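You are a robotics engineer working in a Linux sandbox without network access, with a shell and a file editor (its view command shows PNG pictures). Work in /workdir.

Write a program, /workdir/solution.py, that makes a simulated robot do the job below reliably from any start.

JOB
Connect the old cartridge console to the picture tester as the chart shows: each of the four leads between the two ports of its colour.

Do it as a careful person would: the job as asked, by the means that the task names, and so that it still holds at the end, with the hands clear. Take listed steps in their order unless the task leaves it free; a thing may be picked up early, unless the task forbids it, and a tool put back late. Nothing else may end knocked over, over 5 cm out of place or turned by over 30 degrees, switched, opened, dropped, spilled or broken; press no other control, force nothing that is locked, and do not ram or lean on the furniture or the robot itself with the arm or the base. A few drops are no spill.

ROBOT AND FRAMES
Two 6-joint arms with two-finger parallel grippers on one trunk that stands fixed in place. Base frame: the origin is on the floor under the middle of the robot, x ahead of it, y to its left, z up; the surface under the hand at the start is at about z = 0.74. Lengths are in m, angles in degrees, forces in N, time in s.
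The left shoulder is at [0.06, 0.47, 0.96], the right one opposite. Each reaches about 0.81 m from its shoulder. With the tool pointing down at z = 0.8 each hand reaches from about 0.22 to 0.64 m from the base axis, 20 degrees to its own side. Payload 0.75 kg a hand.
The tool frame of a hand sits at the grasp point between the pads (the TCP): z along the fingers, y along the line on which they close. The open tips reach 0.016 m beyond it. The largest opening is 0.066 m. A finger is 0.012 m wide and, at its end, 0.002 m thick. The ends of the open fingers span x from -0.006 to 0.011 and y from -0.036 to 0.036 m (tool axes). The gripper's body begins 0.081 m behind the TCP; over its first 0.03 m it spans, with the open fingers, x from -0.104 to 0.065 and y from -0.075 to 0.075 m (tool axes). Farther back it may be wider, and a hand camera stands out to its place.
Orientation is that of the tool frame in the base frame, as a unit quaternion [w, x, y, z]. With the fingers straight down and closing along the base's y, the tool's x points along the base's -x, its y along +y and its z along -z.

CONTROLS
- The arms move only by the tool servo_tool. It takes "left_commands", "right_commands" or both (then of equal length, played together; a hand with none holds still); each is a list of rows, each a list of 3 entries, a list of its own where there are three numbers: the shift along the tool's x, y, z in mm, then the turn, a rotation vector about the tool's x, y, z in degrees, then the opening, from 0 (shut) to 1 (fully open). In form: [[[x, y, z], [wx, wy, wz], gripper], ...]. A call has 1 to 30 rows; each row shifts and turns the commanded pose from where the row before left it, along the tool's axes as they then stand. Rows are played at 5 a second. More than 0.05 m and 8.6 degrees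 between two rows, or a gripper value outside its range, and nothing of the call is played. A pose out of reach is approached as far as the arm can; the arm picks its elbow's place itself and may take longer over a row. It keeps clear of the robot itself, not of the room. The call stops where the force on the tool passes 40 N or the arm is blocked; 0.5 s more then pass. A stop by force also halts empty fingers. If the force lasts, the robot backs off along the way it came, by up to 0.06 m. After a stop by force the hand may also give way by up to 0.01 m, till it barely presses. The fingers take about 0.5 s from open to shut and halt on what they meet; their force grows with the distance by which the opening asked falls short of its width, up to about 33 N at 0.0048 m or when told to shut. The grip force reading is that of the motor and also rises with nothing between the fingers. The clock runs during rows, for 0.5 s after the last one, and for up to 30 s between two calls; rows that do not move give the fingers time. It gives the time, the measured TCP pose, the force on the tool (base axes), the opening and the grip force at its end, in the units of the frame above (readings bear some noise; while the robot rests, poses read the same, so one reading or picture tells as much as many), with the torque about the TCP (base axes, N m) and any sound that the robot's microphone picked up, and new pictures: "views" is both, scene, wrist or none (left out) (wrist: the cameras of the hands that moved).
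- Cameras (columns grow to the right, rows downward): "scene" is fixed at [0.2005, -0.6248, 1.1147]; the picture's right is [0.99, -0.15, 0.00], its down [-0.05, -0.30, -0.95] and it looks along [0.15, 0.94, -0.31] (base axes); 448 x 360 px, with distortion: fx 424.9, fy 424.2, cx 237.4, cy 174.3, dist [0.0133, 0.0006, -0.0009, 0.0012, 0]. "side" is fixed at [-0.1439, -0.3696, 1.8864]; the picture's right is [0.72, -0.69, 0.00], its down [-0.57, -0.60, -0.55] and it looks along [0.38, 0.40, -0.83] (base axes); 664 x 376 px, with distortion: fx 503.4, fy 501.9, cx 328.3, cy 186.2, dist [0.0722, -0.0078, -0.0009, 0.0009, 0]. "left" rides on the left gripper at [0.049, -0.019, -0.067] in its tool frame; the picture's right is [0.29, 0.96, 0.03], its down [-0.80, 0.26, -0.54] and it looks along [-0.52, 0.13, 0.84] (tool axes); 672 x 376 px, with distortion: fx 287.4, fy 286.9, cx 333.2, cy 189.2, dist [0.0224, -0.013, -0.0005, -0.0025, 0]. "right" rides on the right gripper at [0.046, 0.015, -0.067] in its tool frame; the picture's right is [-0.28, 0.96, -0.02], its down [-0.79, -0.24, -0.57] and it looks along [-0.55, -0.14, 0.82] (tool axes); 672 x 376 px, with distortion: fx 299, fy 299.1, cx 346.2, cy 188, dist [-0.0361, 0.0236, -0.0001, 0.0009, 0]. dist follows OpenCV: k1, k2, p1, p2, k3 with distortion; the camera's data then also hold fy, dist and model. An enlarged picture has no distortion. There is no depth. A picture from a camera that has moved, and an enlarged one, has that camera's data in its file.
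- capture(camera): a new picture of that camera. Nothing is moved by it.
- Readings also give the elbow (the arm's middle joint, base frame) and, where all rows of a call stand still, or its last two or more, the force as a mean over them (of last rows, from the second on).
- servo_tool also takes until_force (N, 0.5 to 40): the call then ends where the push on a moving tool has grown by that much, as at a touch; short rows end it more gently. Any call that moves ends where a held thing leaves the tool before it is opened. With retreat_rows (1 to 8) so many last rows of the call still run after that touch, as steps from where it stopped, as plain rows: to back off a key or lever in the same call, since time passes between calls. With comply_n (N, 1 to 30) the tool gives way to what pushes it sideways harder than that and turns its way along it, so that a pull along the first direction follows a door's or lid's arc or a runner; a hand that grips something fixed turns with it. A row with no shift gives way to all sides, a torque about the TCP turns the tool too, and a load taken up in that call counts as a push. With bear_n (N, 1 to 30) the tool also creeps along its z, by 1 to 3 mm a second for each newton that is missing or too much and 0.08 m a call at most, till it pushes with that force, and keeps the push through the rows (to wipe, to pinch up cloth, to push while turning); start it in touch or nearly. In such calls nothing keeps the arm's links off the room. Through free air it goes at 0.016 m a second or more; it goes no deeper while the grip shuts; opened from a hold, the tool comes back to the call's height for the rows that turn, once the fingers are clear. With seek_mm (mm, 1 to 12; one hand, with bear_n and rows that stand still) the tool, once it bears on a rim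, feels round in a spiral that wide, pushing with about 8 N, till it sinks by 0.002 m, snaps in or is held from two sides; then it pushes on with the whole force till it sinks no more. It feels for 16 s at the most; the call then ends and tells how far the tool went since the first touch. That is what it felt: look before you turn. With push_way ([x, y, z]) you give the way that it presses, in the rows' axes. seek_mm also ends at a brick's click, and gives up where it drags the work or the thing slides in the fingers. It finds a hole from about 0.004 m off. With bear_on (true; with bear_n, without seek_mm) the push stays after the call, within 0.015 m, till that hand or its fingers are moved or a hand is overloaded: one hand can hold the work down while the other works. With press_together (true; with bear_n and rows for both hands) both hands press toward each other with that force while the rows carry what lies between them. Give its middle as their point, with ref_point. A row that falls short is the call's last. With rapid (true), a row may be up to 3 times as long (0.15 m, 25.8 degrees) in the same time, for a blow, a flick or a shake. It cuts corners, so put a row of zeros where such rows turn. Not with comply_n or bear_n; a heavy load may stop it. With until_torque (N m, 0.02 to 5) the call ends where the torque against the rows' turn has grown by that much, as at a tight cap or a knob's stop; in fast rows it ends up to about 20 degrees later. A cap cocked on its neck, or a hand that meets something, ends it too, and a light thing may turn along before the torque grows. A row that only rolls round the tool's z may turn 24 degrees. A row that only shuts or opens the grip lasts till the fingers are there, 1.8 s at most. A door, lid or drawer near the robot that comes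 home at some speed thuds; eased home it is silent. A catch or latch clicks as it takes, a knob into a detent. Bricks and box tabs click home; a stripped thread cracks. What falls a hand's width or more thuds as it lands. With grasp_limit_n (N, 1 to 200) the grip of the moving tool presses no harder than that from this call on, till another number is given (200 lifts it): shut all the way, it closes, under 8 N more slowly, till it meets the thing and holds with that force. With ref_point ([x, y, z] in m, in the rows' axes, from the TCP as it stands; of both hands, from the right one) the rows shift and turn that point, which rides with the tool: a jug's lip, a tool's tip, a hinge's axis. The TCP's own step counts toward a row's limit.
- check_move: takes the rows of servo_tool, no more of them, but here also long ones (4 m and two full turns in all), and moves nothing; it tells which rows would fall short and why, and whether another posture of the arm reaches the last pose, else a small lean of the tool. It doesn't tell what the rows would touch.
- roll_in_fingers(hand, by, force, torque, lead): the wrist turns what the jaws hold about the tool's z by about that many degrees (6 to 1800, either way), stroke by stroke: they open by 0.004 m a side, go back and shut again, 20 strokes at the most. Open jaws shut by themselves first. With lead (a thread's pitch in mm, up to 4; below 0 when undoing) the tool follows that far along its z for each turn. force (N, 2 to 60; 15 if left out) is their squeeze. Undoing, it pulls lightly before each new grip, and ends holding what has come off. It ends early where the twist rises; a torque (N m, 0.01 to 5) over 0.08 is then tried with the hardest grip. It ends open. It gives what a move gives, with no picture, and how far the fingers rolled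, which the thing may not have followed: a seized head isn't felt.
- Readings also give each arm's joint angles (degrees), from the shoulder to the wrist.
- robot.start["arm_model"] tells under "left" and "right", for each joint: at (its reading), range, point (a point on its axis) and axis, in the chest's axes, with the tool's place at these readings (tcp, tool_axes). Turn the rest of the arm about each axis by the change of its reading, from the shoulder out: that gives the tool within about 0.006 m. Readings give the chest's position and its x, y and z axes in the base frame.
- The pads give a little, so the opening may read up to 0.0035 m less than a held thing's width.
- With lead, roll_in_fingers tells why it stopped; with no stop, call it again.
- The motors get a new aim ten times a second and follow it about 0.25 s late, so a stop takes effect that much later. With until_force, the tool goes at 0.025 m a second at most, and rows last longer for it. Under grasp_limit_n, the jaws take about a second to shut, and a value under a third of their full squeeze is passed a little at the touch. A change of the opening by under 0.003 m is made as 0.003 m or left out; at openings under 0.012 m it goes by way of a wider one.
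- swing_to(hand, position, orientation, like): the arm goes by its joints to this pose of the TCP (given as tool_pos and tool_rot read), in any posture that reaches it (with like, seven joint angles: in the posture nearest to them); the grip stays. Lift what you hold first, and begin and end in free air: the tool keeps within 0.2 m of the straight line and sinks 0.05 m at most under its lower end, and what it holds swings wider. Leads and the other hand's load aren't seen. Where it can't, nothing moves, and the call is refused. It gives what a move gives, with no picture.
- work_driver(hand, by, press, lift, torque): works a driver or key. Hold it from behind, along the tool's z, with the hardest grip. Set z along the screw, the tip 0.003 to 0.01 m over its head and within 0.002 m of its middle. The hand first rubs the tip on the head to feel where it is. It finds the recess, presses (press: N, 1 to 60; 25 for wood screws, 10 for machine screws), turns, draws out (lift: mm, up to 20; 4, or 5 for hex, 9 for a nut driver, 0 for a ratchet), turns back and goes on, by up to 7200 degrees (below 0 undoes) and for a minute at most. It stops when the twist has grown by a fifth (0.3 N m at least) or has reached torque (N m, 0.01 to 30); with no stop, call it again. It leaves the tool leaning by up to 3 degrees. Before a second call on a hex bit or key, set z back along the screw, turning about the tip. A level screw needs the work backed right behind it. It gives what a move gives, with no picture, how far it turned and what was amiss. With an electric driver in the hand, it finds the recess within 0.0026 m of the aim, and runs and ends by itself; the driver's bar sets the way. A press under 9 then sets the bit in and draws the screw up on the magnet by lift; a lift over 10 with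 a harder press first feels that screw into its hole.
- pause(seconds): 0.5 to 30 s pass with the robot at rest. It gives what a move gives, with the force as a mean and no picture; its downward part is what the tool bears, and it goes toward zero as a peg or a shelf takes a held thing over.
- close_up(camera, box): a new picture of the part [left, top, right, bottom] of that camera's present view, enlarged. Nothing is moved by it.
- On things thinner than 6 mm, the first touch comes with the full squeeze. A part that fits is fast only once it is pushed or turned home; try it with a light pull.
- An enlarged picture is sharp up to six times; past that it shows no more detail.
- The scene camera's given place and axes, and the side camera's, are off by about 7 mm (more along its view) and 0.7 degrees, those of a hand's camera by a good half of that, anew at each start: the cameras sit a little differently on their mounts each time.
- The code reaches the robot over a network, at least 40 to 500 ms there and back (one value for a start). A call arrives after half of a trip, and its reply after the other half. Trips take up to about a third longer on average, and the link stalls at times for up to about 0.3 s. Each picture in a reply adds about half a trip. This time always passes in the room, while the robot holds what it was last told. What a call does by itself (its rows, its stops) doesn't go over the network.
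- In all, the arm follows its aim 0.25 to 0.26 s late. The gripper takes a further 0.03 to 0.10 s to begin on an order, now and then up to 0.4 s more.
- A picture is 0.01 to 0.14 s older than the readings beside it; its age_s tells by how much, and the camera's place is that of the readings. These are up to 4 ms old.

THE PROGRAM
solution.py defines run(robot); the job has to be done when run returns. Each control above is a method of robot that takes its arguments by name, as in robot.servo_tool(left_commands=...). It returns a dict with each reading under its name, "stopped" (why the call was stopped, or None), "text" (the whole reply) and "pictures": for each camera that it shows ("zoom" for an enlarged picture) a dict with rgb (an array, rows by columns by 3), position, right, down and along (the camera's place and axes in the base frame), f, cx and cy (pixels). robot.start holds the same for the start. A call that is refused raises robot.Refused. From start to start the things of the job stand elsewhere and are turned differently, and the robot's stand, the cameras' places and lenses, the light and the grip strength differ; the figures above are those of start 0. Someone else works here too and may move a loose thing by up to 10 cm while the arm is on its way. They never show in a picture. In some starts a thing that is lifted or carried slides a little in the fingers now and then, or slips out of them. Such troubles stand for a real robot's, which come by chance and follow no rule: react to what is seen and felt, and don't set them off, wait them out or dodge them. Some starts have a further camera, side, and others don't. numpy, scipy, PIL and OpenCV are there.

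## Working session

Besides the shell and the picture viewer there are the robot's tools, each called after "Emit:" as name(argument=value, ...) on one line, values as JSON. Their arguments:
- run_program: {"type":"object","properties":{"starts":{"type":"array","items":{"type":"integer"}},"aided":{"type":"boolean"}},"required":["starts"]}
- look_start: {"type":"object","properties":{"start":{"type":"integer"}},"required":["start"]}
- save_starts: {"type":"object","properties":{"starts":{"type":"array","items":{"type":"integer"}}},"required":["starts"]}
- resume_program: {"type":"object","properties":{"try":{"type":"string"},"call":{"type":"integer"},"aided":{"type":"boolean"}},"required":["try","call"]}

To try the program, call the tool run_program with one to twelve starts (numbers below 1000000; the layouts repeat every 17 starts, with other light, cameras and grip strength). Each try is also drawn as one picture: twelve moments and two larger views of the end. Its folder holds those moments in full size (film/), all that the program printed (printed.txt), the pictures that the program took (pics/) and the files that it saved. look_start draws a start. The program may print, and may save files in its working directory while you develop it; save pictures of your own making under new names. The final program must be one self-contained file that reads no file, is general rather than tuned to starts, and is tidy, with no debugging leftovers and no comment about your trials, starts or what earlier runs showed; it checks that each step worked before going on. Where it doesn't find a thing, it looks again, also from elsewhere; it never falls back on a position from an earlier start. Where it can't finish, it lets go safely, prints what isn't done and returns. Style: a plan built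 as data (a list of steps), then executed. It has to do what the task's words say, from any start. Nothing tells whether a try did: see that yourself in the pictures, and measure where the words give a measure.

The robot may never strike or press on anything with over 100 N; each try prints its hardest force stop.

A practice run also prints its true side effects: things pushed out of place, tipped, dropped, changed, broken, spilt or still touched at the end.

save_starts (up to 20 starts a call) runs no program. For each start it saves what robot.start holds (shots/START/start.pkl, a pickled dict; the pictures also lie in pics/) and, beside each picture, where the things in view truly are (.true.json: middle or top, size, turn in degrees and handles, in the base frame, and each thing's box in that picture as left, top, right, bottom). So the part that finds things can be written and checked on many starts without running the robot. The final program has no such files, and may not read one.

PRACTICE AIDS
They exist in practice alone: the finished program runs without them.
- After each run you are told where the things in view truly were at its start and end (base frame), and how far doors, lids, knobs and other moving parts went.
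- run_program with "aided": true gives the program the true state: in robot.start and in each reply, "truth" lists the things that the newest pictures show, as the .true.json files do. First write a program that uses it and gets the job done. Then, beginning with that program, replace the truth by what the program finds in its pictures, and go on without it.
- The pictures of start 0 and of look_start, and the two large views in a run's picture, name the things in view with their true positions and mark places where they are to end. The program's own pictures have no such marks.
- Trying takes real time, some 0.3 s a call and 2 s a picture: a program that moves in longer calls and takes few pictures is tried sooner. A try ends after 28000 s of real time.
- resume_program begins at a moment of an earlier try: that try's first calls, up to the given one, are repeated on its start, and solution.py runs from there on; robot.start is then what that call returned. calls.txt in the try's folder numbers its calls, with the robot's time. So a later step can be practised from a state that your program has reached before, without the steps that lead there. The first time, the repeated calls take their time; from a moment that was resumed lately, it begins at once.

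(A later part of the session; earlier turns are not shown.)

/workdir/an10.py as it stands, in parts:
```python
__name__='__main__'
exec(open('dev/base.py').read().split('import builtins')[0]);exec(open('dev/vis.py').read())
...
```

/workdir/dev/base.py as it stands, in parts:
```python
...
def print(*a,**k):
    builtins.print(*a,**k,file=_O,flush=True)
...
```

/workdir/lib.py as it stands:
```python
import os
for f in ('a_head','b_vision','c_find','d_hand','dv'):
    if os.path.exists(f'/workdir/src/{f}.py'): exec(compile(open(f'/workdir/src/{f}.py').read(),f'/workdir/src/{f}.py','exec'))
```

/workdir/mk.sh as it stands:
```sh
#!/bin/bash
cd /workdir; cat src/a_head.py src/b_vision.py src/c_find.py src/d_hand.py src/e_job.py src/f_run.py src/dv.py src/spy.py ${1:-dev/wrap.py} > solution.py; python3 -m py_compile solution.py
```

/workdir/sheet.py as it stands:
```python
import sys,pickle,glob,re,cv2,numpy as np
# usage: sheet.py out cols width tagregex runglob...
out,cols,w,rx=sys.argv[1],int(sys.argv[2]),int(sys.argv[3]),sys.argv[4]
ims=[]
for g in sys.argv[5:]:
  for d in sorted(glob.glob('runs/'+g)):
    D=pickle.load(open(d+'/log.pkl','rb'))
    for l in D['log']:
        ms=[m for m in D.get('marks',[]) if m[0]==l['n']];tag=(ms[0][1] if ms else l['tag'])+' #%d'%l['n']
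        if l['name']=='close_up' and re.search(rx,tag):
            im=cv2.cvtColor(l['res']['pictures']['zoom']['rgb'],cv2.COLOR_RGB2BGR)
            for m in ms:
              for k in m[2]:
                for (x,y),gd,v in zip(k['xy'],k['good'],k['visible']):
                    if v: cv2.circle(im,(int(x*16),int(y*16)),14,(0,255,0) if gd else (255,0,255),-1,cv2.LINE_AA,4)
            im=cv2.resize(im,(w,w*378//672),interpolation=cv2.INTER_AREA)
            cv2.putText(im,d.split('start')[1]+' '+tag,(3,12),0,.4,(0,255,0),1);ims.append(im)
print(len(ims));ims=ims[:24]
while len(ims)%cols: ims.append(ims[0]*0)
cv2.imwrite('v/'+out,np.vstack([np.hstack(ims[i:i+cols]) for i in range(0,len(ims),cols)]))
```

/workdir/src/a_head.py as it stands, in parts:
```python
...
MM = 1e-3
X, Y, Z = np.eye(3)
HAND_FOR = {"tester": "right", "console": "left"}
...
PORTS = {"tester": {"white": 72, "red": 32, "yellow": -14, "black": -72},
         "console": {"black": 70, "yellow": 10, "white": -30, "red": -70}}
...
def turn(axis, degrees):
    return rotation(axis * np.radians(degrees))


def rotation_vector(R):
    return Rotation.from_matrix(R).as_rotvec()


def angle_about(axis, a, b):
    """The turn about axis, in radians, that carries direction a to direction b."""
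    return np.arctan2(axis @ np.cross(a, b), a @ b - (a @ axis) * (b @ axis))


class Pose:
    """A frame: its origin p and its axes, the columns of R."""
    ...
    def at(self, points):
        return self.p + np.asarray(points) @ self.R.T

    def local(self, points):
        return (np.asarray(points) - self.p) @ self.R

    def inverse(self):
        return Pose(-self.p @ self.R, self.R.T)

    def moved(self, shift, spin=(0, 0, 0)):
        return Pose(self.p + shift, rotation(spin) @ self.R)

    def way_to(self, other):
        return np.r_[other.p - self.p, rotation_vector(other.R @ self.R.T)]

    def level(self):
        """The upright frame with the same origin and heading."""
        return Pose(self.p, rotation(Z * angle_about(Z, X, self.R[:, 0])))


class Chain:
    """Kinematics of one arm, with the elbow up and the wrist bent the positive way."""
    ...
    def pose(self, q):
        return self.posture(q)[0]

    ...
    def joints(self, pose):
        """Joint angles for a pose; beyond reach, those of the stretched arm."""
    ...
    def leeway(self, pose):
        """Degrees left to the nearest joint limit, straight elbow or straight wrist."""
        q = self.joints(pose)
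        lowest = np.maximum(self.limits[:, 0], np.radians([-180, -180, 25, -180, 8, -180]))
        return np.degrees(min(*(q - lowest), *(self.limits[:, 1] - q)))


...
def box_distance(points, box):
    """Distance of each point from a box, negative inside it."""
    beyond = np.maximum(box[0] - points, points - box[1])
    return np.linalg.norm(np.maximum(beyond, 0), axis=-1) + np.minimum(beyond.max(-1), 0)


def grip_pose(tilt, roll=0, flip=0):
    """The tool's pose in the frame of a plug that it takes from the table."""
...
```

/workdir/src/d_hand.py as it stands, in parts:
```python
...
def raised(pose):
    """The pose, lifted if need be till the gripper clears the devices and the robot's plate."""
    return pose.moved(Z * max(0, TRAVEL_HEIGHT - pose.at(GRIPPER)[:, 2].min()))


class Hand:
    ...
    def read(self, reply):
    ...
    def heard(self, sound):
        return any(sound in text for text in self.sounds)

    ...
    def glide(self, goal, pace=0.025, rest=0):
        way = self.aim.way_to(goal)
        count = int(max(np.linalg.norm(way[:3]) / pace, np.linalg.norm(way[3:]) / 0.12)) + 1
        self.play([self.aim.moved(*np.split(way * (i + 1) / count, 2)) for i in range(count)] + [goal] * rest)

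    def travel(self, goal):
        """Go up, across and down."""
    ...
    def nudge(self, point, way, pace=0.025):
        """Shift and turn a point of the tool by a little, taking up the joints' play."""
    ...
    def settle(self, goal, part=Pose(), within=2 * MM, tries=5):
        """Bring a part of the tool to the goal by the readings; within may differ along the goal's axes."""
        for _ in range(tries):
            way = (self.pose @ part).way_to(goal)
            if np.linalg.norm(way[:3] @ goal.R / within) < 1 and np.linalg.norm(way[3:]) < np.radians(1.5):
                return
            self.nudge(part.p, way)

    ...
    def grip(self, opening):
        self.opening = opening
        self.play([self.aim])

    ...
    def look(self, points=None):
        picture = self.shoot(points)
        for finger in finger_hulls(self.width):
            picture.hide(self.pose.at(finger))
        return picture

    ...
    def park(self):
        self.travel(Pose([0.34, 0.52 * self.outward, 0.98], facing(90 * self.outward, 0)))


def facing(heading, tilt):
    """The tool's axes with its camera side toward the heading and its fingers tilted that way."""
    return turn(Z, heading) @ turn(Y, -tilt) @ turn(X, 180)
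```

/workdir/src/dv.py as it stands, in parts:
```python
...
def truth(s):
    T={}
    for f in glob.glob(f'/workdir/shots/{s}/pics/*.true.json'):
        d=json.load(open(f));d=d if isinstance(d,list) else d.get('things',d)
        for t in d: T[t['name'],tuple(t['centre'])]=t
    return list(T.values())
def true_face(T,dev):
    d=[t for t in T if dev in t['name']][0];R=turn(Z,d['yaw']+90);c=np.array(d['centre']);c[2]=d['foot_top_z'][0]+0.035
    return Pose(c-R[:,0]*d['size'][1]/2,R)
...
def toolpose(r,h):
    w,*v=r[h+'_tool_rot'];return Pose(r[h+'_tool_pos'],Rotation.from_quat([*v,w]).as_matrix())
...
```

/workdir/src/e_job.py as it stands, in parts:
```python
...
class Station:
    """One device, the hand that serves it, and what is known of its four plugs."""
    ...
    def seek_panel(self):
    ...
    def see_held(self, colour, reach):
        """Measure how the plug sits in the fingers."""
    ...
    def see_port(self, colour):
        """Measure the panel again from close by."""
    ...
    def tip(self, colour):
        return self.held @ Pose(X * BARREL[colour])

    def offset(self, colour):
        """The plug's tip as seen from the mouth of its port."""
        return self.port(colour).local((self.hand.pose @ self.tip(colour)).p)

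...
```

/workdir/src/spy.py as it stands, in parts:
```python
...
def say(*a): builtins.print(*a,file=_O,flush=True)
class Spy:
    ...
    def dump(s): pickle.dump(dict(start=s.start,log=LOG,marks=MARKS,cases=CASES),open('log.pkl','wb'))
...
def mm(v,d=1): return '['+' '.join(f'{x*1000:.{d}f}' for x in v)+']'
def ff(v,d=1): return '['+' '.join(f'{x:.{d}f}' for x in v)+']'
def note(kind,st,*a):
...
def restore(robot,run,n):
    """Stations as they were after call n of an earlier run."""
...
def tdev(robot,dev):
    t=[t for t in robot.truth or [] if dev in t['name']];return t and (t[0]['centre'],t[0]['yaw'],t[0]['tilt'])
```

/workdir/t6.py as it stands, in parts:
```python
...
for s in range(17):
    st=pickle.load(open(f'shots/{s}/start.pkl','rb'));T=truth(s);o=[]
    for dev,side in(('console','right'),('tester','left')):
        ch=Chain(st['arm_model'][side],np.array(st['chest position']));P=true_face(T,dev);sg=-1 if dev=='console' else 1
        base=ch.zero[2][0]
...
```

View /workdir/runs/021_start2/film.png

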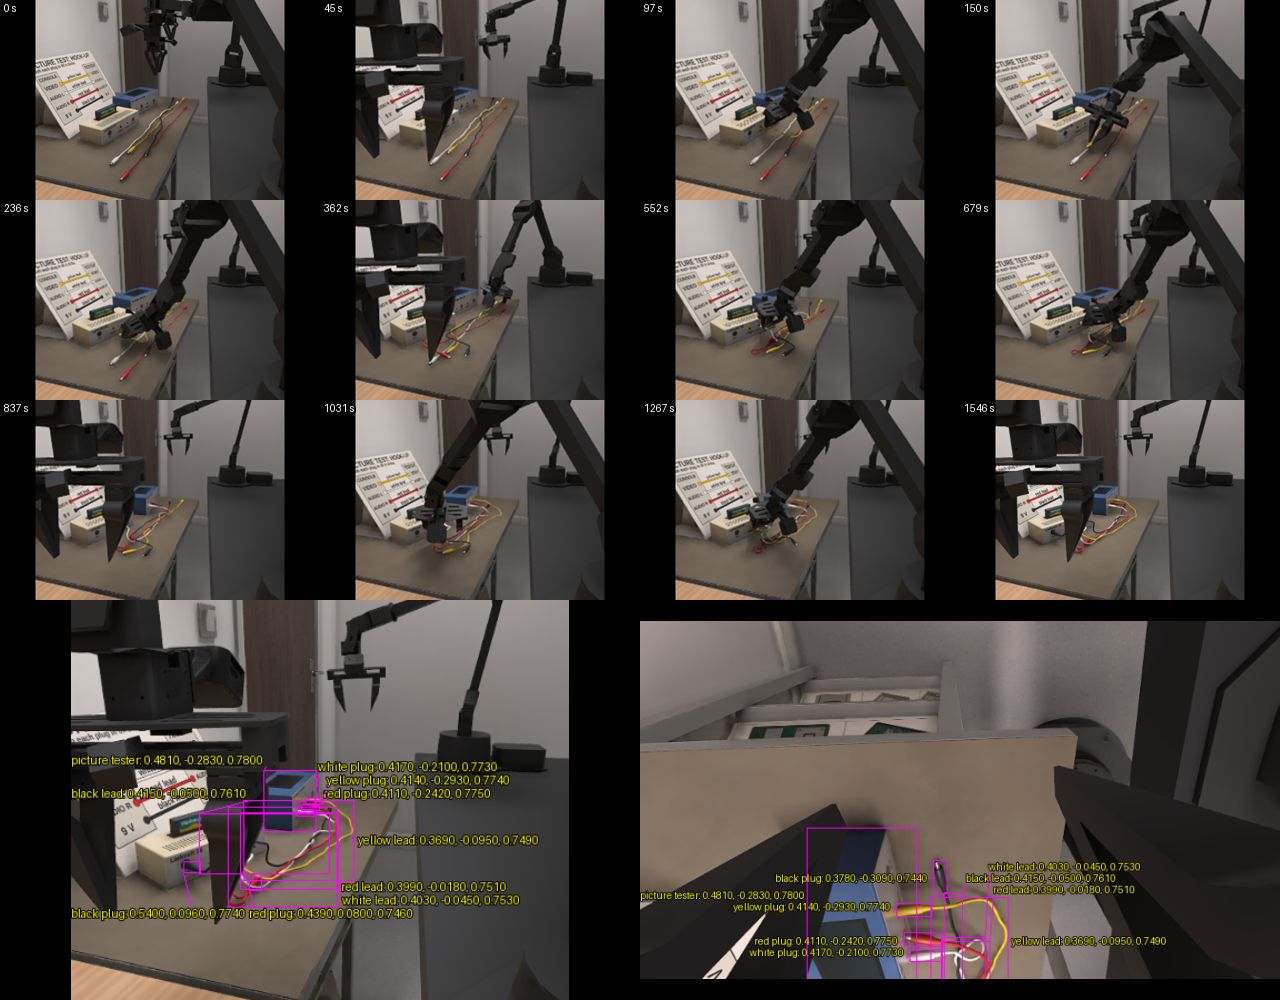

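```bash
cd /workdir && nproc && cat > t7.py <<'E'
exec(open('lib.py').read())
import sys
from multiprocessing import Pool
BOX=MM*np.array([[[-10,-15,-15],[10,15,10]],[[-22,-32,-67],[22,32,-25]],[[-30,-76,-97],[30,76,-67]],[[30,-30,-105],[69,30,-64]],[[-112,-25,-130],[-30,25,-92]],[[-35,-40,-240],[35,40,-97]]])
PTS=np.vstack([list(product(*[np.linspace(a,b,int((b-a)/.04)+2) for a,b in zip(*bx)])) for bx in BOX[1:]])
TOP=dict(console=.027,tester=.048);W=dict(console=7,tester=12)
FEET=MM*np.array(list(product((10,93),(-97,97))))
def strength(dev,p,y,mu=.6,N=25):
    d=np.linalg.norm(FEET-p,axis=1);c=FEET-FEET.mean(0);w=.25+(c*(p-FEET.mean(0))/(c**2).sum(0)).sum(1)
    return min((W[dev]/4+mu*N*w)@d/max(abs(y-p[1]),1e-3),30)
def job(a):
    s,dev,shift=a;side='right' if dev=='console' else 'left';sg=-1 if dev=='console' else 1
    st=pickle.load(open(f'shots/{s}/start.pkl','rb'));T=truth(s);ch=Chain(st['arm_model'][side],np.array(st['chest position']));P=true_face(T,dev)@Pose(np.array(shift)*MM)
    oth='tester' if dev=='console' else 'console';O=true_face(T,oth);sh=ch.zero[2][1]
    C=[]
    for x,y,tilt,sw,roll in product((28,45,65),(78,60,40,20),(0,15,30,45,55,65),(0,20,40,60),range(0,360,30)):
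        if dev=='console' and x>45 and y<70: continue
        p=P.at([x*MM,sg*y*MM,TOP[dev]]);hd=np.degrees(angle_about(Z,X,p-sh))-sg*sw
        if tilt==0 and sw: continue
        H=Pose(p,facing(hd,tilt)@turn(Z,roll))@Pose(-Z*.016)
        if np.linalg.norm(H.at(-Z*.2)-sh)>.592: continue
        pts=H.at(PTS)
        g=min(box_distance(O.local(pts),np.array([[0,-.11,-1],[.105,.11,TOP[oth]]])).min(),box_distance(O.local(pts),np.array([[-.05,-.08,-1],[0,.08,.006]])).min(),.15-P.local(pts)[:,0].max(),pts[:,2].min()-.745,
              box_distance(P.local(pts),np.array([[0,-.107,-1],[.103,.107,TOP[dev]]])).min()+.015)
        if g>.012: C.append((H,pts,np.array([x,sg*y])*MM,(x,y,tilt,sw,roll)))
    o=[]
    for col,y in PORTS[dev].items():
        best=(-99,)
        need=15 if col=='black' else 21
        D=[c for c in C if strength(dev,c[2],y*MM)>need*.85]
        if D:
          for r in (0,15,30):
            S=P@Pose(Y*y*MM,turn(X,sg*r))@grip_pose(35);L=S.local(np.array([c[1] for c in D]));g=np.min([box_distance(L,b).min(1) for b in BOX],0);i=g.argmax()
            best=max(best,(round(g[i]*1000),r,D[i][3]))
            if best[0]>30: break
        o.append(f'{col[0]} {best}')
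    return f'{s:2d} {dev[0]} {shift} '+' '.join(o).replace(', ',',')
if __name__=='__main__':
    with Pool(4) as p:
        for l in p.map(job,[(s,d,(0,0,0)) for d in('console','tester') for s in range(17)]): print(l)
E
OMP_NUM_THREADS=1 python3 t7.py
```

```text
2
 0 c (0, 0, 0) b (-99,) y (-99,) w (-99,) r (-99,)
 1 c (0, 0, 0) b (-99,) y (-99,) w (-99,) r (-99,)
 2 c (0, 0, 0) b (81,0,(45,60,30,40,180)) y (55,0,(28,78,30,40,120)) w (32,0,(28,78,30,60,30)) r (29,30,(28,78,30,40,120))
 3 c (0, 0, 0) b (78,0,(28,60,30,60,180)) y (46,0,(28,78,30,60,180)) w (41,15,(28,78,30,60,0)) r (26,30,(28,78,30,60,0))
 4 c (0, 0, 0) b (37,0,(28,60,45,0,0)) y (39,30,(28,78,45,0,0)) w (3,30,(28,78,45,0,0)) r (-8,30,(28,78,45,0,0))
 5 c (0, 0, 0) b (80,0,(45,60,30,40,180)) y (50,0,(45,78,30,40,90)) w (33,0,(45,78,30,40,90)) r (36,30,(45,78,30,40,90))
 6 c (0, 0, 0) b (-99,) y (-99,) w (-99,) r (-99,)
 7 c (0, 0, 0) b (35,0,(28,40,45,0,150)) y (36,30,(28,78,45,0,0)) w (0,30,(28,78,45,0,0)) r (-9,30,(28,40,45,0,150))
 8 c (0, 0, 0) b (-99,) y (-99,) w (-99,) r (-99,)
 9 c (0, 0, 0) b (79,0,(45,60,30,40,180)) y (50,0,(45,78,30,40,90)) w (32,0,(45,78,30,40,90)) r (36,30,(28,78,30,60,90))
10 c (0, 0, 0) b (-99,) y (-99,) w (-99,) r (-99,)
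11 c (0, 0, 0) b (41,0,(28,40,55,0,270)) y (25,30,(28,40,55,0,270)) w (1,30,(28,20,55,0,150)) r (-10,30,(28,40,55,0,270))
12 c (0, 0, 0) b (48,30,(28,20,55,0,270)) y (-3,30,(28,20,55,0,270)) w (-9,15,(28,20,55,0,270)) r (-14,30,(28,20,55,0,270))
13 c (0, 0, 0) b (79,0,(45,60,30,20,180)) y (53,0,(28,78,30,20,120)) w (32,0,(45,78,30,20,90)) r (36,30,(28,78,30,40,90))
14 c (0, 0, 0) b (-99,) y (-99,) w (-99,) r (-99,)
15 c (0, 0, 0) b (72,0,(28,60,55,0,270)) y (40,0,(28,78,45,0,90)) w (36,30,(28,78,45,0,90)) r (19,30,(65,78,45,0,0))
16 c (0, 0, 0) b (88,0,(28,60,45,40,150)) y (44,0,(28,40,55,40,90)) w (34,15,(28,60,45,40,150)) r (17,30,(28,40,55,40,90))
 0 t (0, 0, 0) w (39,15,(45,78,55,40,300)) r (54,0,(45,78,55,40,240)) y (89,0,(65,78,55,40,270)) b (122,0,(65,78,55,40,270))
 1 t (0, 0, 0) w (32,0,(28,78,55,60,240)) r (52,0,(65,78,55,40,300)) y (82,0,(65,78,55,40,270)) b (128,0,(65,78,55,40,240))
 2 t (0, 0, 0) w (-99,) r (-99,) y (-99,) b (-99,)
 3 t (0, 0, 0) w (37,15,(28,78,45,40,210)) r (43,0,(65,78,45,20,240)) y (72,0,(65,78,55,20,330)) b (120,0,(65,78,55,20,330))
 4 t (0, 0, 0) w (39,0,(45,78,45,40,240)) r (50,0,(45,78,45,40,210)) y (79,0,(45,78,45,40,240)) b (118,0,(45,78,45,40,210))
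 5 t (0, 0, 0) w (31,15,(45,78,45,40,300)) r (49,0,(45,78,45,40,240)) y (82,0,(65,78,45,40,270)) b (115,0,(65,78,45,40,270))
 6 t (0, 0, 0) w (31,0,(45,78,30,60,240)) r (47,0,(45,78,30,60,210)) y (75,0,(65,78,45,40,270)) b (120,0,(65,78,45,40,240))
 7 t (0, 0, 0) w (33,15,(45,78,30,40,240)) r (50,0,(45,78,45,40,240)) y (84,0,(65,78,45,40,270)) b (116,0,(65,78,45,40,270))
 8 t (0, 0, 0) w (37,15,(45,78,55,60,30)) r (50,0,(45,78,45,60,240)) y (76,0,(45,78,45,60,240)) b (118,0,(45,78,55,60,30))
 9 t (0, 0, 0) w (32,15,(45,78,45,40,300)) r (49,0,(45,78,45,40,240)) y (82,0,(65,78,45,40,270)) b (115,0,(65,78,45,40,270))
10 t (0, 0, 0) w (38,0,(45,78,45,60,240)) r (50,0,(45,78,45,60,240)) y (78,0,(45,78,45,60,240)) b (117,0,(45,78,45,60,210))
11 t (0, 0, 0) w (39,15,(45,78,55,20,300)) r (54,0,(45,78,55,20,240)) y (84,0,(65,78,45,20,270)) b (119,0,(45,78,55,20,240))
12 t (0, 0, 0) w (32,0,(45,78,30,60,240)) r (46,0,(65,78,45,40,240)) y (78,0,(65,78,45,40,270)) b (122,0,(65,78,45,40,240))
13 t (0, 0, 0) w (34,15,(65,78,45,40,300)) r (43,0,(65,78,45,40,240)) y (72,0,(65,78,45,40,300)) b (117,0,(65,78,45,40,240))
14 t (0, 0, 0) w (31,0,(45,78,30,60,240)) r (47,0,(45,78,55,40,240)) y (76,0,(45,78,55,40,240)) b (120,0,(65,78,45,40,240))
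15 t (0, 0, 0) w (32,15,(45,78,30,40,240)) r (49,0,(45,78,45,40,240)) y (82,0,(65,78,45,40,270)) b (115,0,(65,78,45,40,270))
16 t (0, 0, 0) w (38,15,(45,78,55,40,300)) r (51,0,(65,78,55,40,270)) y (88,0,(65,78,55,40,270)) b (122,0,(65,78,55,40,270))
```

```bash
cd /workdir && cat > dev/f4.py <<'E'
def run(robot):
  robot=Spy(robot)
  try:
    s=restore(robot,'023_start3',57)[1];h=s.hand;c='black';s.held=grip_pose(35).inverse();s.held.p=np.array([9.8,.7,25.1])*MM
    s.see_held(c,2*MM);s.see_port(c);tip=s.tip(c);say(mm(h.aim.p-h.pose.p))
    for i,deg in enumerate([15,-30,30,-30,30,-30,30,-30,30,-15]):
        before=s.offset(c);T=h.pose@tip;ax=s.panel.R[:,0]
        for k in (1,2,3):
            goal=T.moved(ax*.5*MM*k,ax*np.radians(deg*k/3));h.nudge(tip.p,(h.pose@tip).way_to(goal));note(f'twist {deg}',s,c)
        s.panel=s.panel.moved(s.panel.R@(s.offset(c)-before))
        s.see_port(c);s.see_held(c,1*MM);say(tdev(robot,'console'))
        if h.heard('snap'): break
  except Exception: say(traceback.format_exc())
  finally: robot.dump()
E
./mk.sh dev/f4.py
```

```text
(no output)
```

Emit:
resume_program(try="023_start3", call=57, aided=true)

```text
start 3: the program ran to its end; ended at 113 s after 52 calls; force stops 0; side effects: av power console plug is still touched; picture: runs/025_start3/film.png
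truly, at the start (base frame, m): red lead middle [0.238, -0.036, 0.745]; red plug middle [0.256, 0.247, 0.748], turned -4.0 degrees; red plug middle [0.221, -0.318, 0.748], turned -4.0 degrees; black lead middle [0.288, -0.028, 0.745]; black plug middle [0.299, 0.255, 0.748], turned -2.0 degrees; black plug middle [0.278, -0.312, 0.748], turned -2.0 degrees; yellow lead middle [0.333, -0.107, 0.745]; yellow plug middle [0.312, 0.175, 0.748], turned 5.0 degrees; yellow plug middle [0.358, -0.389, 0.748], turned 4.0 degrees; white lead middle [0.371, -0.007, 0.745]; white plug middle [0.387, 0.272, 0.748], turned -6.0 degrees; white plug middle [0.33, -0.28, 0.748], turned -25.0 degrees; old cartridge console middle [0.458, 0.051, 0.787], turned -92.0 degrees; picture tester middle [0.445, -0.195, 0.783], turned -83.0 degrees; wiring chart middle [0.642, -0.02, 0.884], turned -93.0 degrees
truly, at the end (base frame, m): red lead middle [0.238, -0.036, 0.745]; red plug middle [0.256, 0.247, 0.748], turned -4.0 degrees; red plug middle [0.221, -0.318, 0.748], turned -4.0 degrees; black lead middle [0.285, -0.028, 0.753]; black plug middle [0.386, 0.125, 0.784], turned -97.0 degrees; black plug middle [0.274, -0.298, 0.748], turned 177.0 degrees; yellow lead middle [0.333, -0.107, 0.745]; yellow plug middle [0.312, 0.175, 0.748], turned 5.0 degrees; yellow plug middle [0.358, -0.389, 0.748], turned 4.0 degrees; white lead middle [0.371, -0.007, 0.745]; white plug middle [0.387, 0.272, 0.748], turned -6.0 degrees; white plug middle [0.33, -0.28, 0.748], turned -25.0 degrees; old cartridge console middle [0.458, 0.056, 0.787], turned -95.0 degrees; wiring chart middle [0.642, -0.02, 0.884], turned -93.0 degrees; picture tester middle [0.445, -0.195, 0.783], turned -83.0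 degrees; light switch rocker middle [0.722, -0.496, 1.195], turned to 7.0 degrees (shut -7.0, open 7.0)
truly, parts that move: light switch rocker turns from -7 (shut) to 7 (open) degrees: 7 at the start, 7 to 7 on the way, 7 at the end
```

```bash
cd /workdir && cut -c1-110 runs/025*/out.txt
```

```text
  #1 held [10.2 0.8 25.1] tilt 34.5 yaw -0.2 43 0.98 tip[-0.5 -0.3 4.6] ang[0.1 0.6] F[-7 1 -1] f1348
  #2 port d[-2.5 -0.1 4.6] 101 0.96 tip[1.8 -0.2 -0.2] ang[0.2 0.2] F[-7 1 -1]
[16.0 6.8 7.7]
  #3 twist 15 tip[2.5 1.1 -0.3] ang[-1.0 1.2] F[-5 -0 1]
  #4 twist 15 tip[2.8 1.1 -0.3] ang[-0.6 2.0] F[-5 1 0]
  #5 twist 15 tip[3.3 1.7 -0.3] ang[-1.0 2.2] F[-6 1 2]
  #6 port d[-1.4 -0.4 0.1] 98 0.89 tip[3.0 0.3 -0.7] ang[-0.9 2.1] F[-6 1 2]
  #7 held [9.8 0.8 24.9] tilt 34.6 yaw -0.3 38 0.93 tip[2.6 0.2 -0.8] ang[-0.8 2.0] F[-6 1 2] f1461
([0.458, 0.052, 0.787], -92.0, 0)
  #8 twist -30 tip[2.7 -0.2 -1.1] ang[1.1 0.6] F[-1 -5 -2]
  #9 twist -30 tip[2.5 -1.1 -0.9] ang[1.5 -1.5] F[3 -8 -4]
  #10 twist -30 tip[2.5 -0.4 -0.5] ang[1.6 -4.2] F[5 -9 -8]
  #11 port d[-0.8 0.2 -0.2] 108 0.99 tip[2.8 0.1 -0.6] ang[2.1 -4.2] F[5 -9 -8]
  #12 held [9.8 0.9 25.1] tilt 34.5 yaw 0.4 41 0.98 tip[2.8 -0.2 -0.7] ang[1.5 -4.0] F[5 -9 -8] f1461
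([0.458, 0.052, 0.787], -93.0, 0)
  #13 twist 30 tip[4.7 6.3 1.5] ang[1.5 -1.7] F[-2 1 -2]
  #14 twist 30 tip[4.9 6.1 1.1] ang[1.3 0.8] F[-4 5 4]
  #15 twist 30 tip[5.1 6.2 1.1] ang[1.5 2.3] F[-5 8 7]
  #16 port d[-1.9 0.6 -2.9] 66 0.62 tip[4.4 -0.8 2.2] ang[1.8 2.4] F[-5 8 7]
  #17 held [8.8 0.6 26.8] tilt 39.9 yaw -0.1 37 0.9 tip[4.6 0.2 -0.5] ang[3.4 -2.7] F[-5 8 7] f1440
([0.458, 0.056, 0.787], -94.0, 0)
  #18 twist -30 tip[4.4 -0.6 -1.3] ang[4.4 -4.9] F[-1 3 3]
  #19 twist -30 tip[4.3 -1.4 -1.3] ang[4.3 -6.8] F[1 -1 0]
  #20 twist -30 tip[3.7 -2.2 -0.9] ang[3.6 -9.3] F[5 -3 -3]
  #21 port d[0.4 -0.3 0.0] 82 0.75 tip[2.6 0.7 -0.9] ang[4.9 -9.1] F[5 -3 -3]
  #22 held [9.2 0.6 26.2] tilt 38.7 yaw -0.9 41 0.98 tip[2.7 0.9 -0.0] ang[5.9 -8.2] F[5 -3 -3] f1502
([0.458, 0.056, 0.787], -94.0, 0)
  #23 twist 30 tip[-2.7 -4.6 3.8] ang[4.2 -5.3] F[-1 3 0]
  #24 twist 30 tip[0.7 0.3 0.1] ang[5.5 -3.1] F[-3 2 2]
  #25 twist 30 tip[1.5 2.2 0.3] ang[6.1 -1.2] F[-2 3 0]
  #26 port d[1.7 2.1 0.9] 97 0.87 tip[0.7 -1.2 -1.0] ang[6.3 -1.5] F[-2 3 0]
  #27 held [9.4 0.5 26.2] tilt 38.6 yaw -0.6 41 0.95 tip[0.8 -1.1 -0.8] ang[6.0 -1.5] F[-2 3 0] f1524
([0.458, 0.056, 0.787], -94.0, 0)
  #28 twist -30 tip[0.7 -0.9 -2.5] ang[7.5 -3.6] F[2 -3 -2]
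  #29 twist -30 tip[0.2 -0.3 -0.3] ang[7.4 -6.0] F[2 -3 -2]
  #30 twist -30 tip[-0.2 -1.6 0.1] ang[6.9 -8.9] F[2 -3 -3]
  #31 port d[0.1 -1.6 -0.9] 109 0.99 tip[0.6 0.5 0.3] ang[7.0 -8.9] F[2 -3 -3]
  #32 held [9.3 0.7 25.9] tilt 38.6 yaw -0.7 38 0.93 tip[0.4 0.3 0.6] ang[7.1 -8.9] F[2 -3 -3] f1502
([0.458, 0.056, 0.787], -94.0, 0)
  #33 twist 30 tip[0.4 -1.4 5.5] ang[6.6 -6.0] F[-4 4 2]
  #34 twist 30 tip[-0.1 1.6 1.0] ang[7.0 -3.4] F[-1 2 1]
  #35 twist 30 tip[-1.8 0.3 1.5] ang[7.3 -1.5] F[-3 3 1]
  #36 port d[3.1 1.8 -0.8] 100 0.85 tip[-2.6 -1.6 1.4] ang[7.3 -1.6] F[-3 3 1]
  #37 held [9.6 0.6 26.1] tilt 38.4 yaw -0.5 43 1.0 tip[-2.2 -1.5 1.4] ang[7.0 -1.3] F[-3 3 1] f1502
([0.458, 0.056, 0.787], -95.0, 0)
  #38 twist -30 tip[-2.1 0.0 -1.3] ang[8.7 -3.7] F[2 -3 -2]
  #39 twist -30 tip[-2.2 -2.1 3.6] ang[8.2 -6.1] F[2 -4 -3]
  #40 twist -30 tip[-2.5 -1.9 2.7] ang[8.1 -9.1] F[2 -3 -2]
  #41 port d[-0.2 -1.2 -1.5] 113 1.0 tip[-2.1 -0.2 3.0] ang[8.2 -9.0] F[2 -3 -2]
  #42 held [8.9 0.5 25.4] tilt 38.6 yaw -0.3 39 1.0 tip[-3.1 -0.2 3.2] ang[8.0 -9.2] F[2 -3 -2] f1502
([0.458, 0.056, 0.787], -95.0, 0)
  #43 twist 30 tip[-6.2 -1.3 5.8] ang[7.2 -6.4] F[-1 2 1]
  #44 twist 30 tip[-3.6 0.0 4.4] ang[7.8 -3.6] F[-1 3 0]
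  #45 twist 30 tip[-4.7 0.1 4.0] ang[8.3 -1.7] F[-2 3 1]
  #46 port d[2.3 1.6 -1.1] 102 0.85 tip[-5.2 -1.8 4.2] ang[8.2 -1.7] F[-2 3 1]
  #47 held [9.6 0.7 26.1] tilt 38.2 yaw -0.3 41 0.95 tip[-4.2 -1.8 4.1] ang[8.2 -1.4] F[-2 3 1] f1502
([0.458, 0.056, 0.787], -95.0, 0)
  #48 twist -15 tip[-2.6 -0.2 1.4] ang[9.3 -2.4] F[2 -4 -3]
  #49 twist -15 tip[-3.2 -2.4 4.7] ang[8.9 -3.5] F[1 -3 -2]
  #50 twist -15 tip[-3.3 -2.9 5.5] ang[9.0 -4.8] F[3 -4 -2]
  #51 port d[-1.3 -0.1 -1.3] 111 0.98 tip[-2.9 -1.7 5.3] ang[9.0 -4.7] F[3 -4 -2]
  #52 held [9.0 1.2 25.9] tilt 38.6 yaw -0.1 38 0.95 tip[-3.5 -2.4 5.2] ang[8.8 -5.0] F[3 -4 -2] f1482
([0.458, 0.056, 0.787], -95.0, 0)
```

```bash
cd /workdir && cat > dev/f5.py <<'E'
def bear(h,force,shift=np.zeros(3),n=5,**k):
    R=h.pose.R;row=[np.round(shift@R/n/MM,1).tolist(),[0,0,0],0]
    r=h.robot.servo_tool(**{h.side+'_commands':[row]*n},bear_n=force,push_way=(-Z@R).tolist(),**k);h.read(r);h.aim=h.pose
    say('#',h.robot.n,'bear',force,mm(shift,0),'->',mm(h.pose.at(Z*.016)),ff(h.force),ff(np.degrees(h.q),0),'t%.1f'%r['t'],tdev(h.robot,'console'));return r
def run(robot):
  robot=Spy(robot)
  try:
    S=[Station(robot,d) for d in HAND_FOR];S[0].other,S[1].other=S[1],S[0]
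    for s in S: s.hand.park()
    s=S[1];s.seek_panel();h=s.hand;h.grip(0)
    P=s.panel.level();goal=Pose(P.at([.045,-.078,.027+.03]),facing(0,0))@Pose(-Z*.016)
    h.travel(goal);h.settle(goal);say(mm(h.pose.at(Z*.016)),ff(h.force),robot.t)
    say(bear(h,12)['text']);h.look();say(tdev(robot,'console'))
    for f in (12,18):
        bear(h,f,np.array([-.025,-.025,0]),8);h.look();say(tdev(robot,'console'))
    h.glide(raised(h.pose).moved(Z*.02));h.grip(1.);s.seek_panel();h.park()
    h=S[0].hand;h.grip(0);P=s.panel.level();p=P.at([.035,-.075,.027+.03]);hd=np.degrees(angle_about(Z,X,p-h.chain.zero[2][1]))
    for tilt in range(20,70,2):
        goal=Pose(p,facing(hd,tilt))@Pose(-Z*.016)
        if h.chain.leeway(goal)>12: break
    say('tilt',tilt,hd,ff(np.degrees(h.chain.joints(goal))))
    h.travel(goal);say(mm(h.pose.p-goal.p),ff(h.force));h.settle(goal);say(mm(h.pose.p-goal.p),ff(h.force),robot.t);h.look()
    say(bear(h,22,bear_on=True)['text']);h.look()
    r=robot.pause(seconds=1);h.read(r);say(mm(h.pose.at(Z*.016)),ff(h.force))
    for c in('scene','side'): robot.capture(camera=c)
  except Exception: say(traceback.format_exc())
  finally: robot.dump()
E
./mk.sh dev/f5.py
```

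```text
(no output)
```

Emit:
run_program(starts=[0], aided=true)

```text
start 0: the program ran to its end; ended at 60 s after 40 calls; force stops 0; side effects: none; picture: runs/026_start0/film.png
truly, at the start (base frame, m): red lead middle [0.257, 0.157, 0.742]; red plug middle [0.259, 0.441, 0.745], turned 0.0 degrees; red plug middle [0.255, -0.126, 0.745], turned 0.0 degrees; black lead middle [0.322, 0.216, 0.742]; black plug middle [0.345, 0.488, 0.745], turned 18.0 degrees; black plug middle [0.297, -0.063, 0.745], turned -6.0 degrees; yellow lead middle [0.331, 0.152, 0.743]; yellow plug middle [0.328, 0.435, 0.745], turned 0.0 degrees; yellow plug middle [0.334, -0.131, 0.745], turned 1.0 degrees; white lead middle [0.381, 0.189, 0.742]; white plug middle [0.391, 0.472, 0.745], turned -2.0 degrees; white plug middle [0.371, -0.095, 0.745], turned -2.0 degrees; picture tester middle [0.465, -0.009, 0.782], turned -83.0 degrees; old cartridge console middle [0.465, 0.316, 0.786], turned -82.0 degrees; wiring chart middle [0.663, 0.103, 0.881], turned -91.0 degrees
truly, at the end (base frame, m): red lead middle [0.257, 0.157, 0.742]; red plug middle [0.259, 0.441, 0.745], turned 0.0 degrees; red plug middle [0.255, -0.126, 0.745], turned 0.0 degrees; black lead middle [0.322, 0.216, 0.742]; black plug middle [0.345, 0.488, 0.745], turned 18.0 degrees; black plug middle [0.297, -0.063, 0.745], turned -6.0 degrees; yellow lead middle [0.331, 0.152, 0.743]; yellow plug middle [0.328, 0.435, 0.745], turned 0.0 degrees; yellow plug middle [0.334, -0.131, 0.745], turned 1.0 degrees; white lead middle [0.381, 0.189, 0.742]; white plug middle [0.391, 0.472, 0.745], turned -2.0 degrees; white plug middle [0.371, -0.095, 0.745], turned -2.0 degrees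; wiring chart middle [0.663, 0.103, 0.881], turned -91.0 degrees; picture tester middle [0.465, -0.009, 0.782], turned -83.0 degrees; old cartridge console middle [0.466, 0.315, 0.786], turned -82.0 degrees; light switch rocker middle [0.766, -0.284, 1.193], turned to 7.0 degrees (shut -7.0, open 7.0)
truly, parts that move: light switch rocker turns from -7 (shut) to 7 (open) degrees: 7 at the start, 7 to 7 on the way, 7 at the end
```

```bash
cd /workdir && cut -c1-200 runs/026*/out.txt | grep -v -E "^(left_|right_|chest|t:)"
```

```text
  #9 panel [426 307 781][1.2 -1.8 7.0] [(264, 1.0), (264, 1.0), (264, 1.0), (264, 1.0)]
  #11 panel [423 305 776][1.2 -0.9 6.4] [(232, 0.97), (232, 0.97), (232, 0.97), (231, 0.96)]
[476.5 232.9 831.0] [2.9 -1.0 -0.4] 26.8
# 19 bear 12 [0 0 0] -> [479.5 231.2 815.8] [0.3 0.0 0.5] [30 34 85 0 60 -150] t28.4 ([0.465, 0.316, 0.786], -82.0, 0)
left joints allow a turn about the tool's z of: [20.0, -320.0]
([0.465, 0.316, 0.786], -82.0, 0)
# 21 bear 12 [-25 -25 0] -> [471.8 223.6 799.8] [3.7 3.8 13.1] [31 34 88 -1 56 -146] t30.8 ([0.465, 0.316, 0.786], -82.0, 0)
([0.465, 0.316, 0.786], -82.0, 0)
# 23 bear 18 [-25 -25 0] -> [466.0 216.3 800.5] [8.5 10.0 20.3] [33 33 90 -2 54 -142] t33.2 ([0.465, 0.315, 0.786], -82.0, 0)
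([0.465, 0.315, 0.786], -82.0, 0)
  #30 panel [426 301 778][0.6 -1.4 6.0] [(264, 1.0), (264, 1.0), (264, 1.0), (264, 1.0)]
  #32 panel [424 305 775][1.1 -0.7 6.0] [(250, 0.98), (250, 0.98), (250, 0.98), (250, 0.98)]
tilt 68 59.9965922018455 [60.0 83.2 11.2 0.1 17.6 179.9]
Traceback (most recent call last):
  File "solution.py", line 1161, in run
    h.travel(goal);say(mm(h.pose.p-goal.p),ff(h.force));h.settle(goal);say(mm(h.pose.p-goal.p),ff(h.force),robot.t);h.look()
    ~~~~~~~~^^^^^^
  File "solution.py", line 538, in travel
    reply = self.robot.swing_to(hand=self.side, position=pose.p.tolist(), orientation=[w, *xyz],
  File "solution.py", line 1074, in call
    res=getattr(s.r,name)(**k);s.n+=1;s.t=res.get('t',s.t);s.truth=res.get('truth',s.truth)
Refused: it found no way there; nothing moved
```

```bash
cd /workdir && python3 - <<'E'
s=open('dev/f5.py').read()
open('dev/f6.py','w').write(s[:s.index('def run')]+'''def run(robot):
  robot=Spy(robot)
  try:
    s=restore(robot,'026_start0',22)[1];h=s.hand
    def shot(): h.look(h.pose.at(list(product((-.03,.03),(-.03,.03),(.016,)))));say(tdev(robot,'console'))
    shot()
    for f,d in ((15,.045),(15,.045),(24,.06)):
        bear(h,f,np.array([-d*.8,d*.6,0]),15);shot()
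  except Exception: say(traceback.format_exc())
  finally: robot.dump()
''')
E
./mk.sh dev/f6.py
```

```text
(no output)
```

Emit:
resume_program(try="026_start0", call=22, aided=true)

```text
start 0: the program ran to its end; ended at 43 s after 7 calls; force stops 0; side effects: none; picture: runs/027_start0/film.png
truly, at the start (base frame, m): red lead middle [0.257, 0.157, 0.742]; red plug middle [0.259, 0.441, 0.745], turned 0.0 degrees; red plug middle [0.255, -0.126, 0.745], turned 0.0 degrees; black lead middle [0.322, 0.216, 0.742]; black plug middle [0.345, 0.488, 0.745], turned 18.0 degrees; black plug middle [0.297, -0.063, 0.745], turned -6.0 degrees; yellow lead middle [0.331, 0.152, 0.743]; yellow plug middle [0.328, 0.435, 0.745], turned 0.0 degrees; yellow plug middle [0.334, -0.131, 0.745], turned 1.0 degrees; white lead middle [0.381, 0.189, 0.742]; white plug middle [0.391, 0.472, 0.745], turned -2.0 degrees; white plug middle [0.371, -0.095, 0.745], turned -2.0 degrees; picture tester middle [0.465, -0.009, 0.782], turned -83.0 degrees; old cartridge console middle [0.465, 0.316, 0.786], turned -82.0 degrees; wiring chart middle [0.663, 0.103, 0.881], turned -91.0 degrees
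truly, at the end (base frame, m): red lead middle [0.257, 0.157, 0.742]; red plug middle [0.259, 0.441, 0.745], turned 0.0 degrees; red plug middle [0.255, -0.126, 0.745], turned 0.0 degrees; black lead middle [0.322, 0.216, 0.742]; black plug middle [0.345, 0.488, 0.745], turned 18.0 degrees; black plug middle [0.297, -0.063, 0.745], turned -6.0 degrees; yellow lead middle [0.331, 0.152, 0.743]; yellow plug middle [0.328, 0.435, 0.745], turned 0.0 degrees; yellow plug middle [0.334, -0.131, 0.745], turned 1.0 degrees; white lead middle [0.381, 0.189, 0.742]; white plug middle [0.391, 0.472, 0.745], turned -2.0 degrees; white plug middle [0.371, -0.095, 0.745], turned -2.0 degrees; old cartridge console middle [0.465, 0.315, 0.786], turned -83.0 degrees; picture tester middle [0.465, -0.009, 0.782], turned -83.0 degrees; wiring chart middle [0.663, 0.103, 0.881], turned -91.0 degrees
truly, parts that move: light switch rocker turns from -7 (shut) to 7 (open) degrees: 7 at the start, 7 to 7 on the way, 7 at the end
```

```bash
cd /workdir && cut -c1-200 runs/027*/out.txt; python3 sheet.py a.png 2 560 '.' '027_start0'
```

```text
([0.465, 0.316, 0.786], -82.0, 0)
# 2 bear 15 [-36 27 0] -> [442.2 230.2 800.2] [12.8 -5.3 16.2] [32 28 99 -0 48 -146] t35.2 ([0.465, 0.315, 0.786], -82.0, 0)
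([0.465, 0.315, 0.786], -82.0, 0)
# 4 bear 15 [-36 27 0] -> [385.3 262.7 769.8] [0.4 -0.9 1.3] [32 25 113 0 41 -147] t39.0 ([0.465, 0.315, 0.786], -83.0, 0)
([0.465, 0.315, 0.786], -83.0, 0)
# 6 bear 24 [-48 36 0] -> [367.7 273.6 739.2] [18.8 -15.1 20.6] [32 24 124 0 24 -148] t42.8 ([0.465, 0.315, 0.786], -83.0, 0)
([0.465, 0.315, 0.786], -83.0, 0)
4
```

View /workdir/v/a.png

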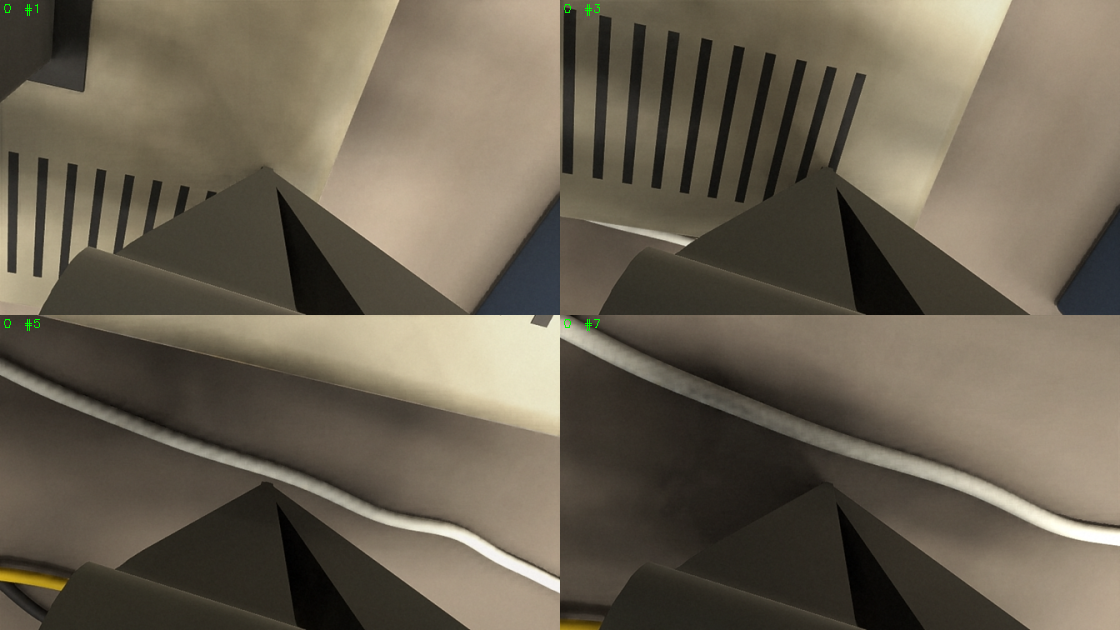

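```bash
cd /workdir && cat t2.py | head -30; cat > t8.py <<'E'
exec(open('lib.py').read())
out=[]
for d in sorted(glob.glob('runs/01[6-9]*')+glob.glob('runs/02[0-3]*')):
    if not os.path.exists(d+'/log.pkl'): continue
    D=pickle.load(open(d+'/log.pkl','rb'));T={};last=D['start'];C={c['n']:c for c in D.get('cases',[]) if c['f']=='find_panel' and c['res']}
    for l in [dict(res=last,n=0)]+D['log']:
        for t in l['res'].get('truth') or []: T[t['name']]=t
        if 'left_tool_pos' in l['res']: last=l['res']
        if l['n'] in C:
            c=C[l['n']];dev=c['args'][0];P=Pose(*c['res'][1:]);h=l['args']['camera']
            try: Q=true_face(list(T.values()),dev)
            except Exception: continue
            tip=toolpose(last,h).at(Z*.016)
            out.append((d[5:],h,np.linalg.norm(tip-P.p),P.p-Q.p,tip-Q.at(P.local(tip)),np.degrees(rotation_vector(P.R@Q.R.T))))
for h in('left','right'):
  for lo,hi in((0,.115),(.115,.16),(.16,.3)):
    o=[x for x in out if x[1]==h and lo<x[2]<hi];f=lambda i,k:'%s+-%s'%(np.round(np.mean([x[i] for x in o],0)*k,1),np.round(np.std([x[i] for x in o],0)*k,1))
    if o: print(h,lo,len(o),len({x[0].split('_')[1] for x in o}),'panel',f(3,1000),'tip',f(4,1000),'rot',f(5,1))
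E
python3 t8.py
```

```text
exec(open('lib.py').read())
import time
rng=np.random.default_rng(0);n=0;t=time.time()
for k in list(looks('019_*','^(face|near)'))+list(looks('020_*','#(9|12|20|23|52|119)$')):
  dev='tester' if k['h']=='right' else 'console';pic=Picture(k['shot'],np.zeros(3));F=true_face(k['T'],dev);far=np.linalg.norm(pic.camera.p-F.p)>.25
  [pic.hide(k['tool'].at(f)) for f in finger_hulls(k['w'])]
  for i in range(3):
    g=Pose(F.p+rng.uniform(-1,1,3)*[.08,.1,.012]) if far else F.moved(rng.uniform(-1,1,3)*[.02,.02,.008]);p=find_panel(pic,dev,g,.17 if far else .04);n+=1
    if p is None or np.linalg.norm(p.p-F.p)>.06: print(k['s'],k['tag'],k['n'],far,[(int(f.count),round(float(f.share),2),int(np.linalg.norm(f.pose.p-F.p)*1000)) for f in DBG['fits']])
print(n,time.time()-t)Traceback (most recent call last):
  File "/workdir/t8.py", line 9, in <module>
    if l['n'] in C:
       ~^^^^^
KeyError: 'n'
```

```bash
cd /workdir && sed -i "s/if l\['n'\] in C:/if l.get('n') in C:/" t8.py && python3 t8.py
```

```text
left 0 18 4 panel [ 0.5  2.2 -2.7]+-[4.7 3.4 4.9] tip [ 0.5  2.  -2.9]+-[4.3 3.  4.3] rot [ 0.6 -0.1 -0.8]+-[0.9 0.7 0.7]
left 0.115 14 5 panel [ 3.1  5.5 -4.4]+-[4.6 9.7 5.6] tip [ 2.4  5.1 -5.4]+-[4.5 8.9 4.4] rot [0.2 0.2 0.1]+-[1.8 1.1 2.5]
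left 0.16 9 5 panel [ 1.8  8.5 -6.5]+-[ 8.  16.4 11.1] tip [ 3.9  8.  -6. ]+-[ 4.2 11.1  8.3] rot [ 0.3  0.2 -0.2]+-[0.8 1.1 2.4]
right 0 16 3 panel [-1.5 -7.3 -4.9]+-[7.1 5.3 5.1] tip [-0.5 -6.3 -4.9]+-[4.1 4.7 3.6] rot [ 0.9  0.3 -2.9]+-[1.4 1.5 1.5]
right 0.115 10 3 panel [ -4.1  -7.7 -10.1]+-[6.1 4.5 5.8] tip [-2.7 -6.9 -9.4]+-[4.6 3.5 5.1] rot [ 1.4  1.  -3.5]+-[1.3 0.8 1.2]
right 0.16 9 3 panel [  1.2  -9.  -10.9]+-[ 9.7  9.4 11.7] tip [  0.4  -6.  -12.4]+-[8.  6.1 7.6] rot [ 1.3 -0.3 -3.1]+-[0.3 1.9 2. ]
```

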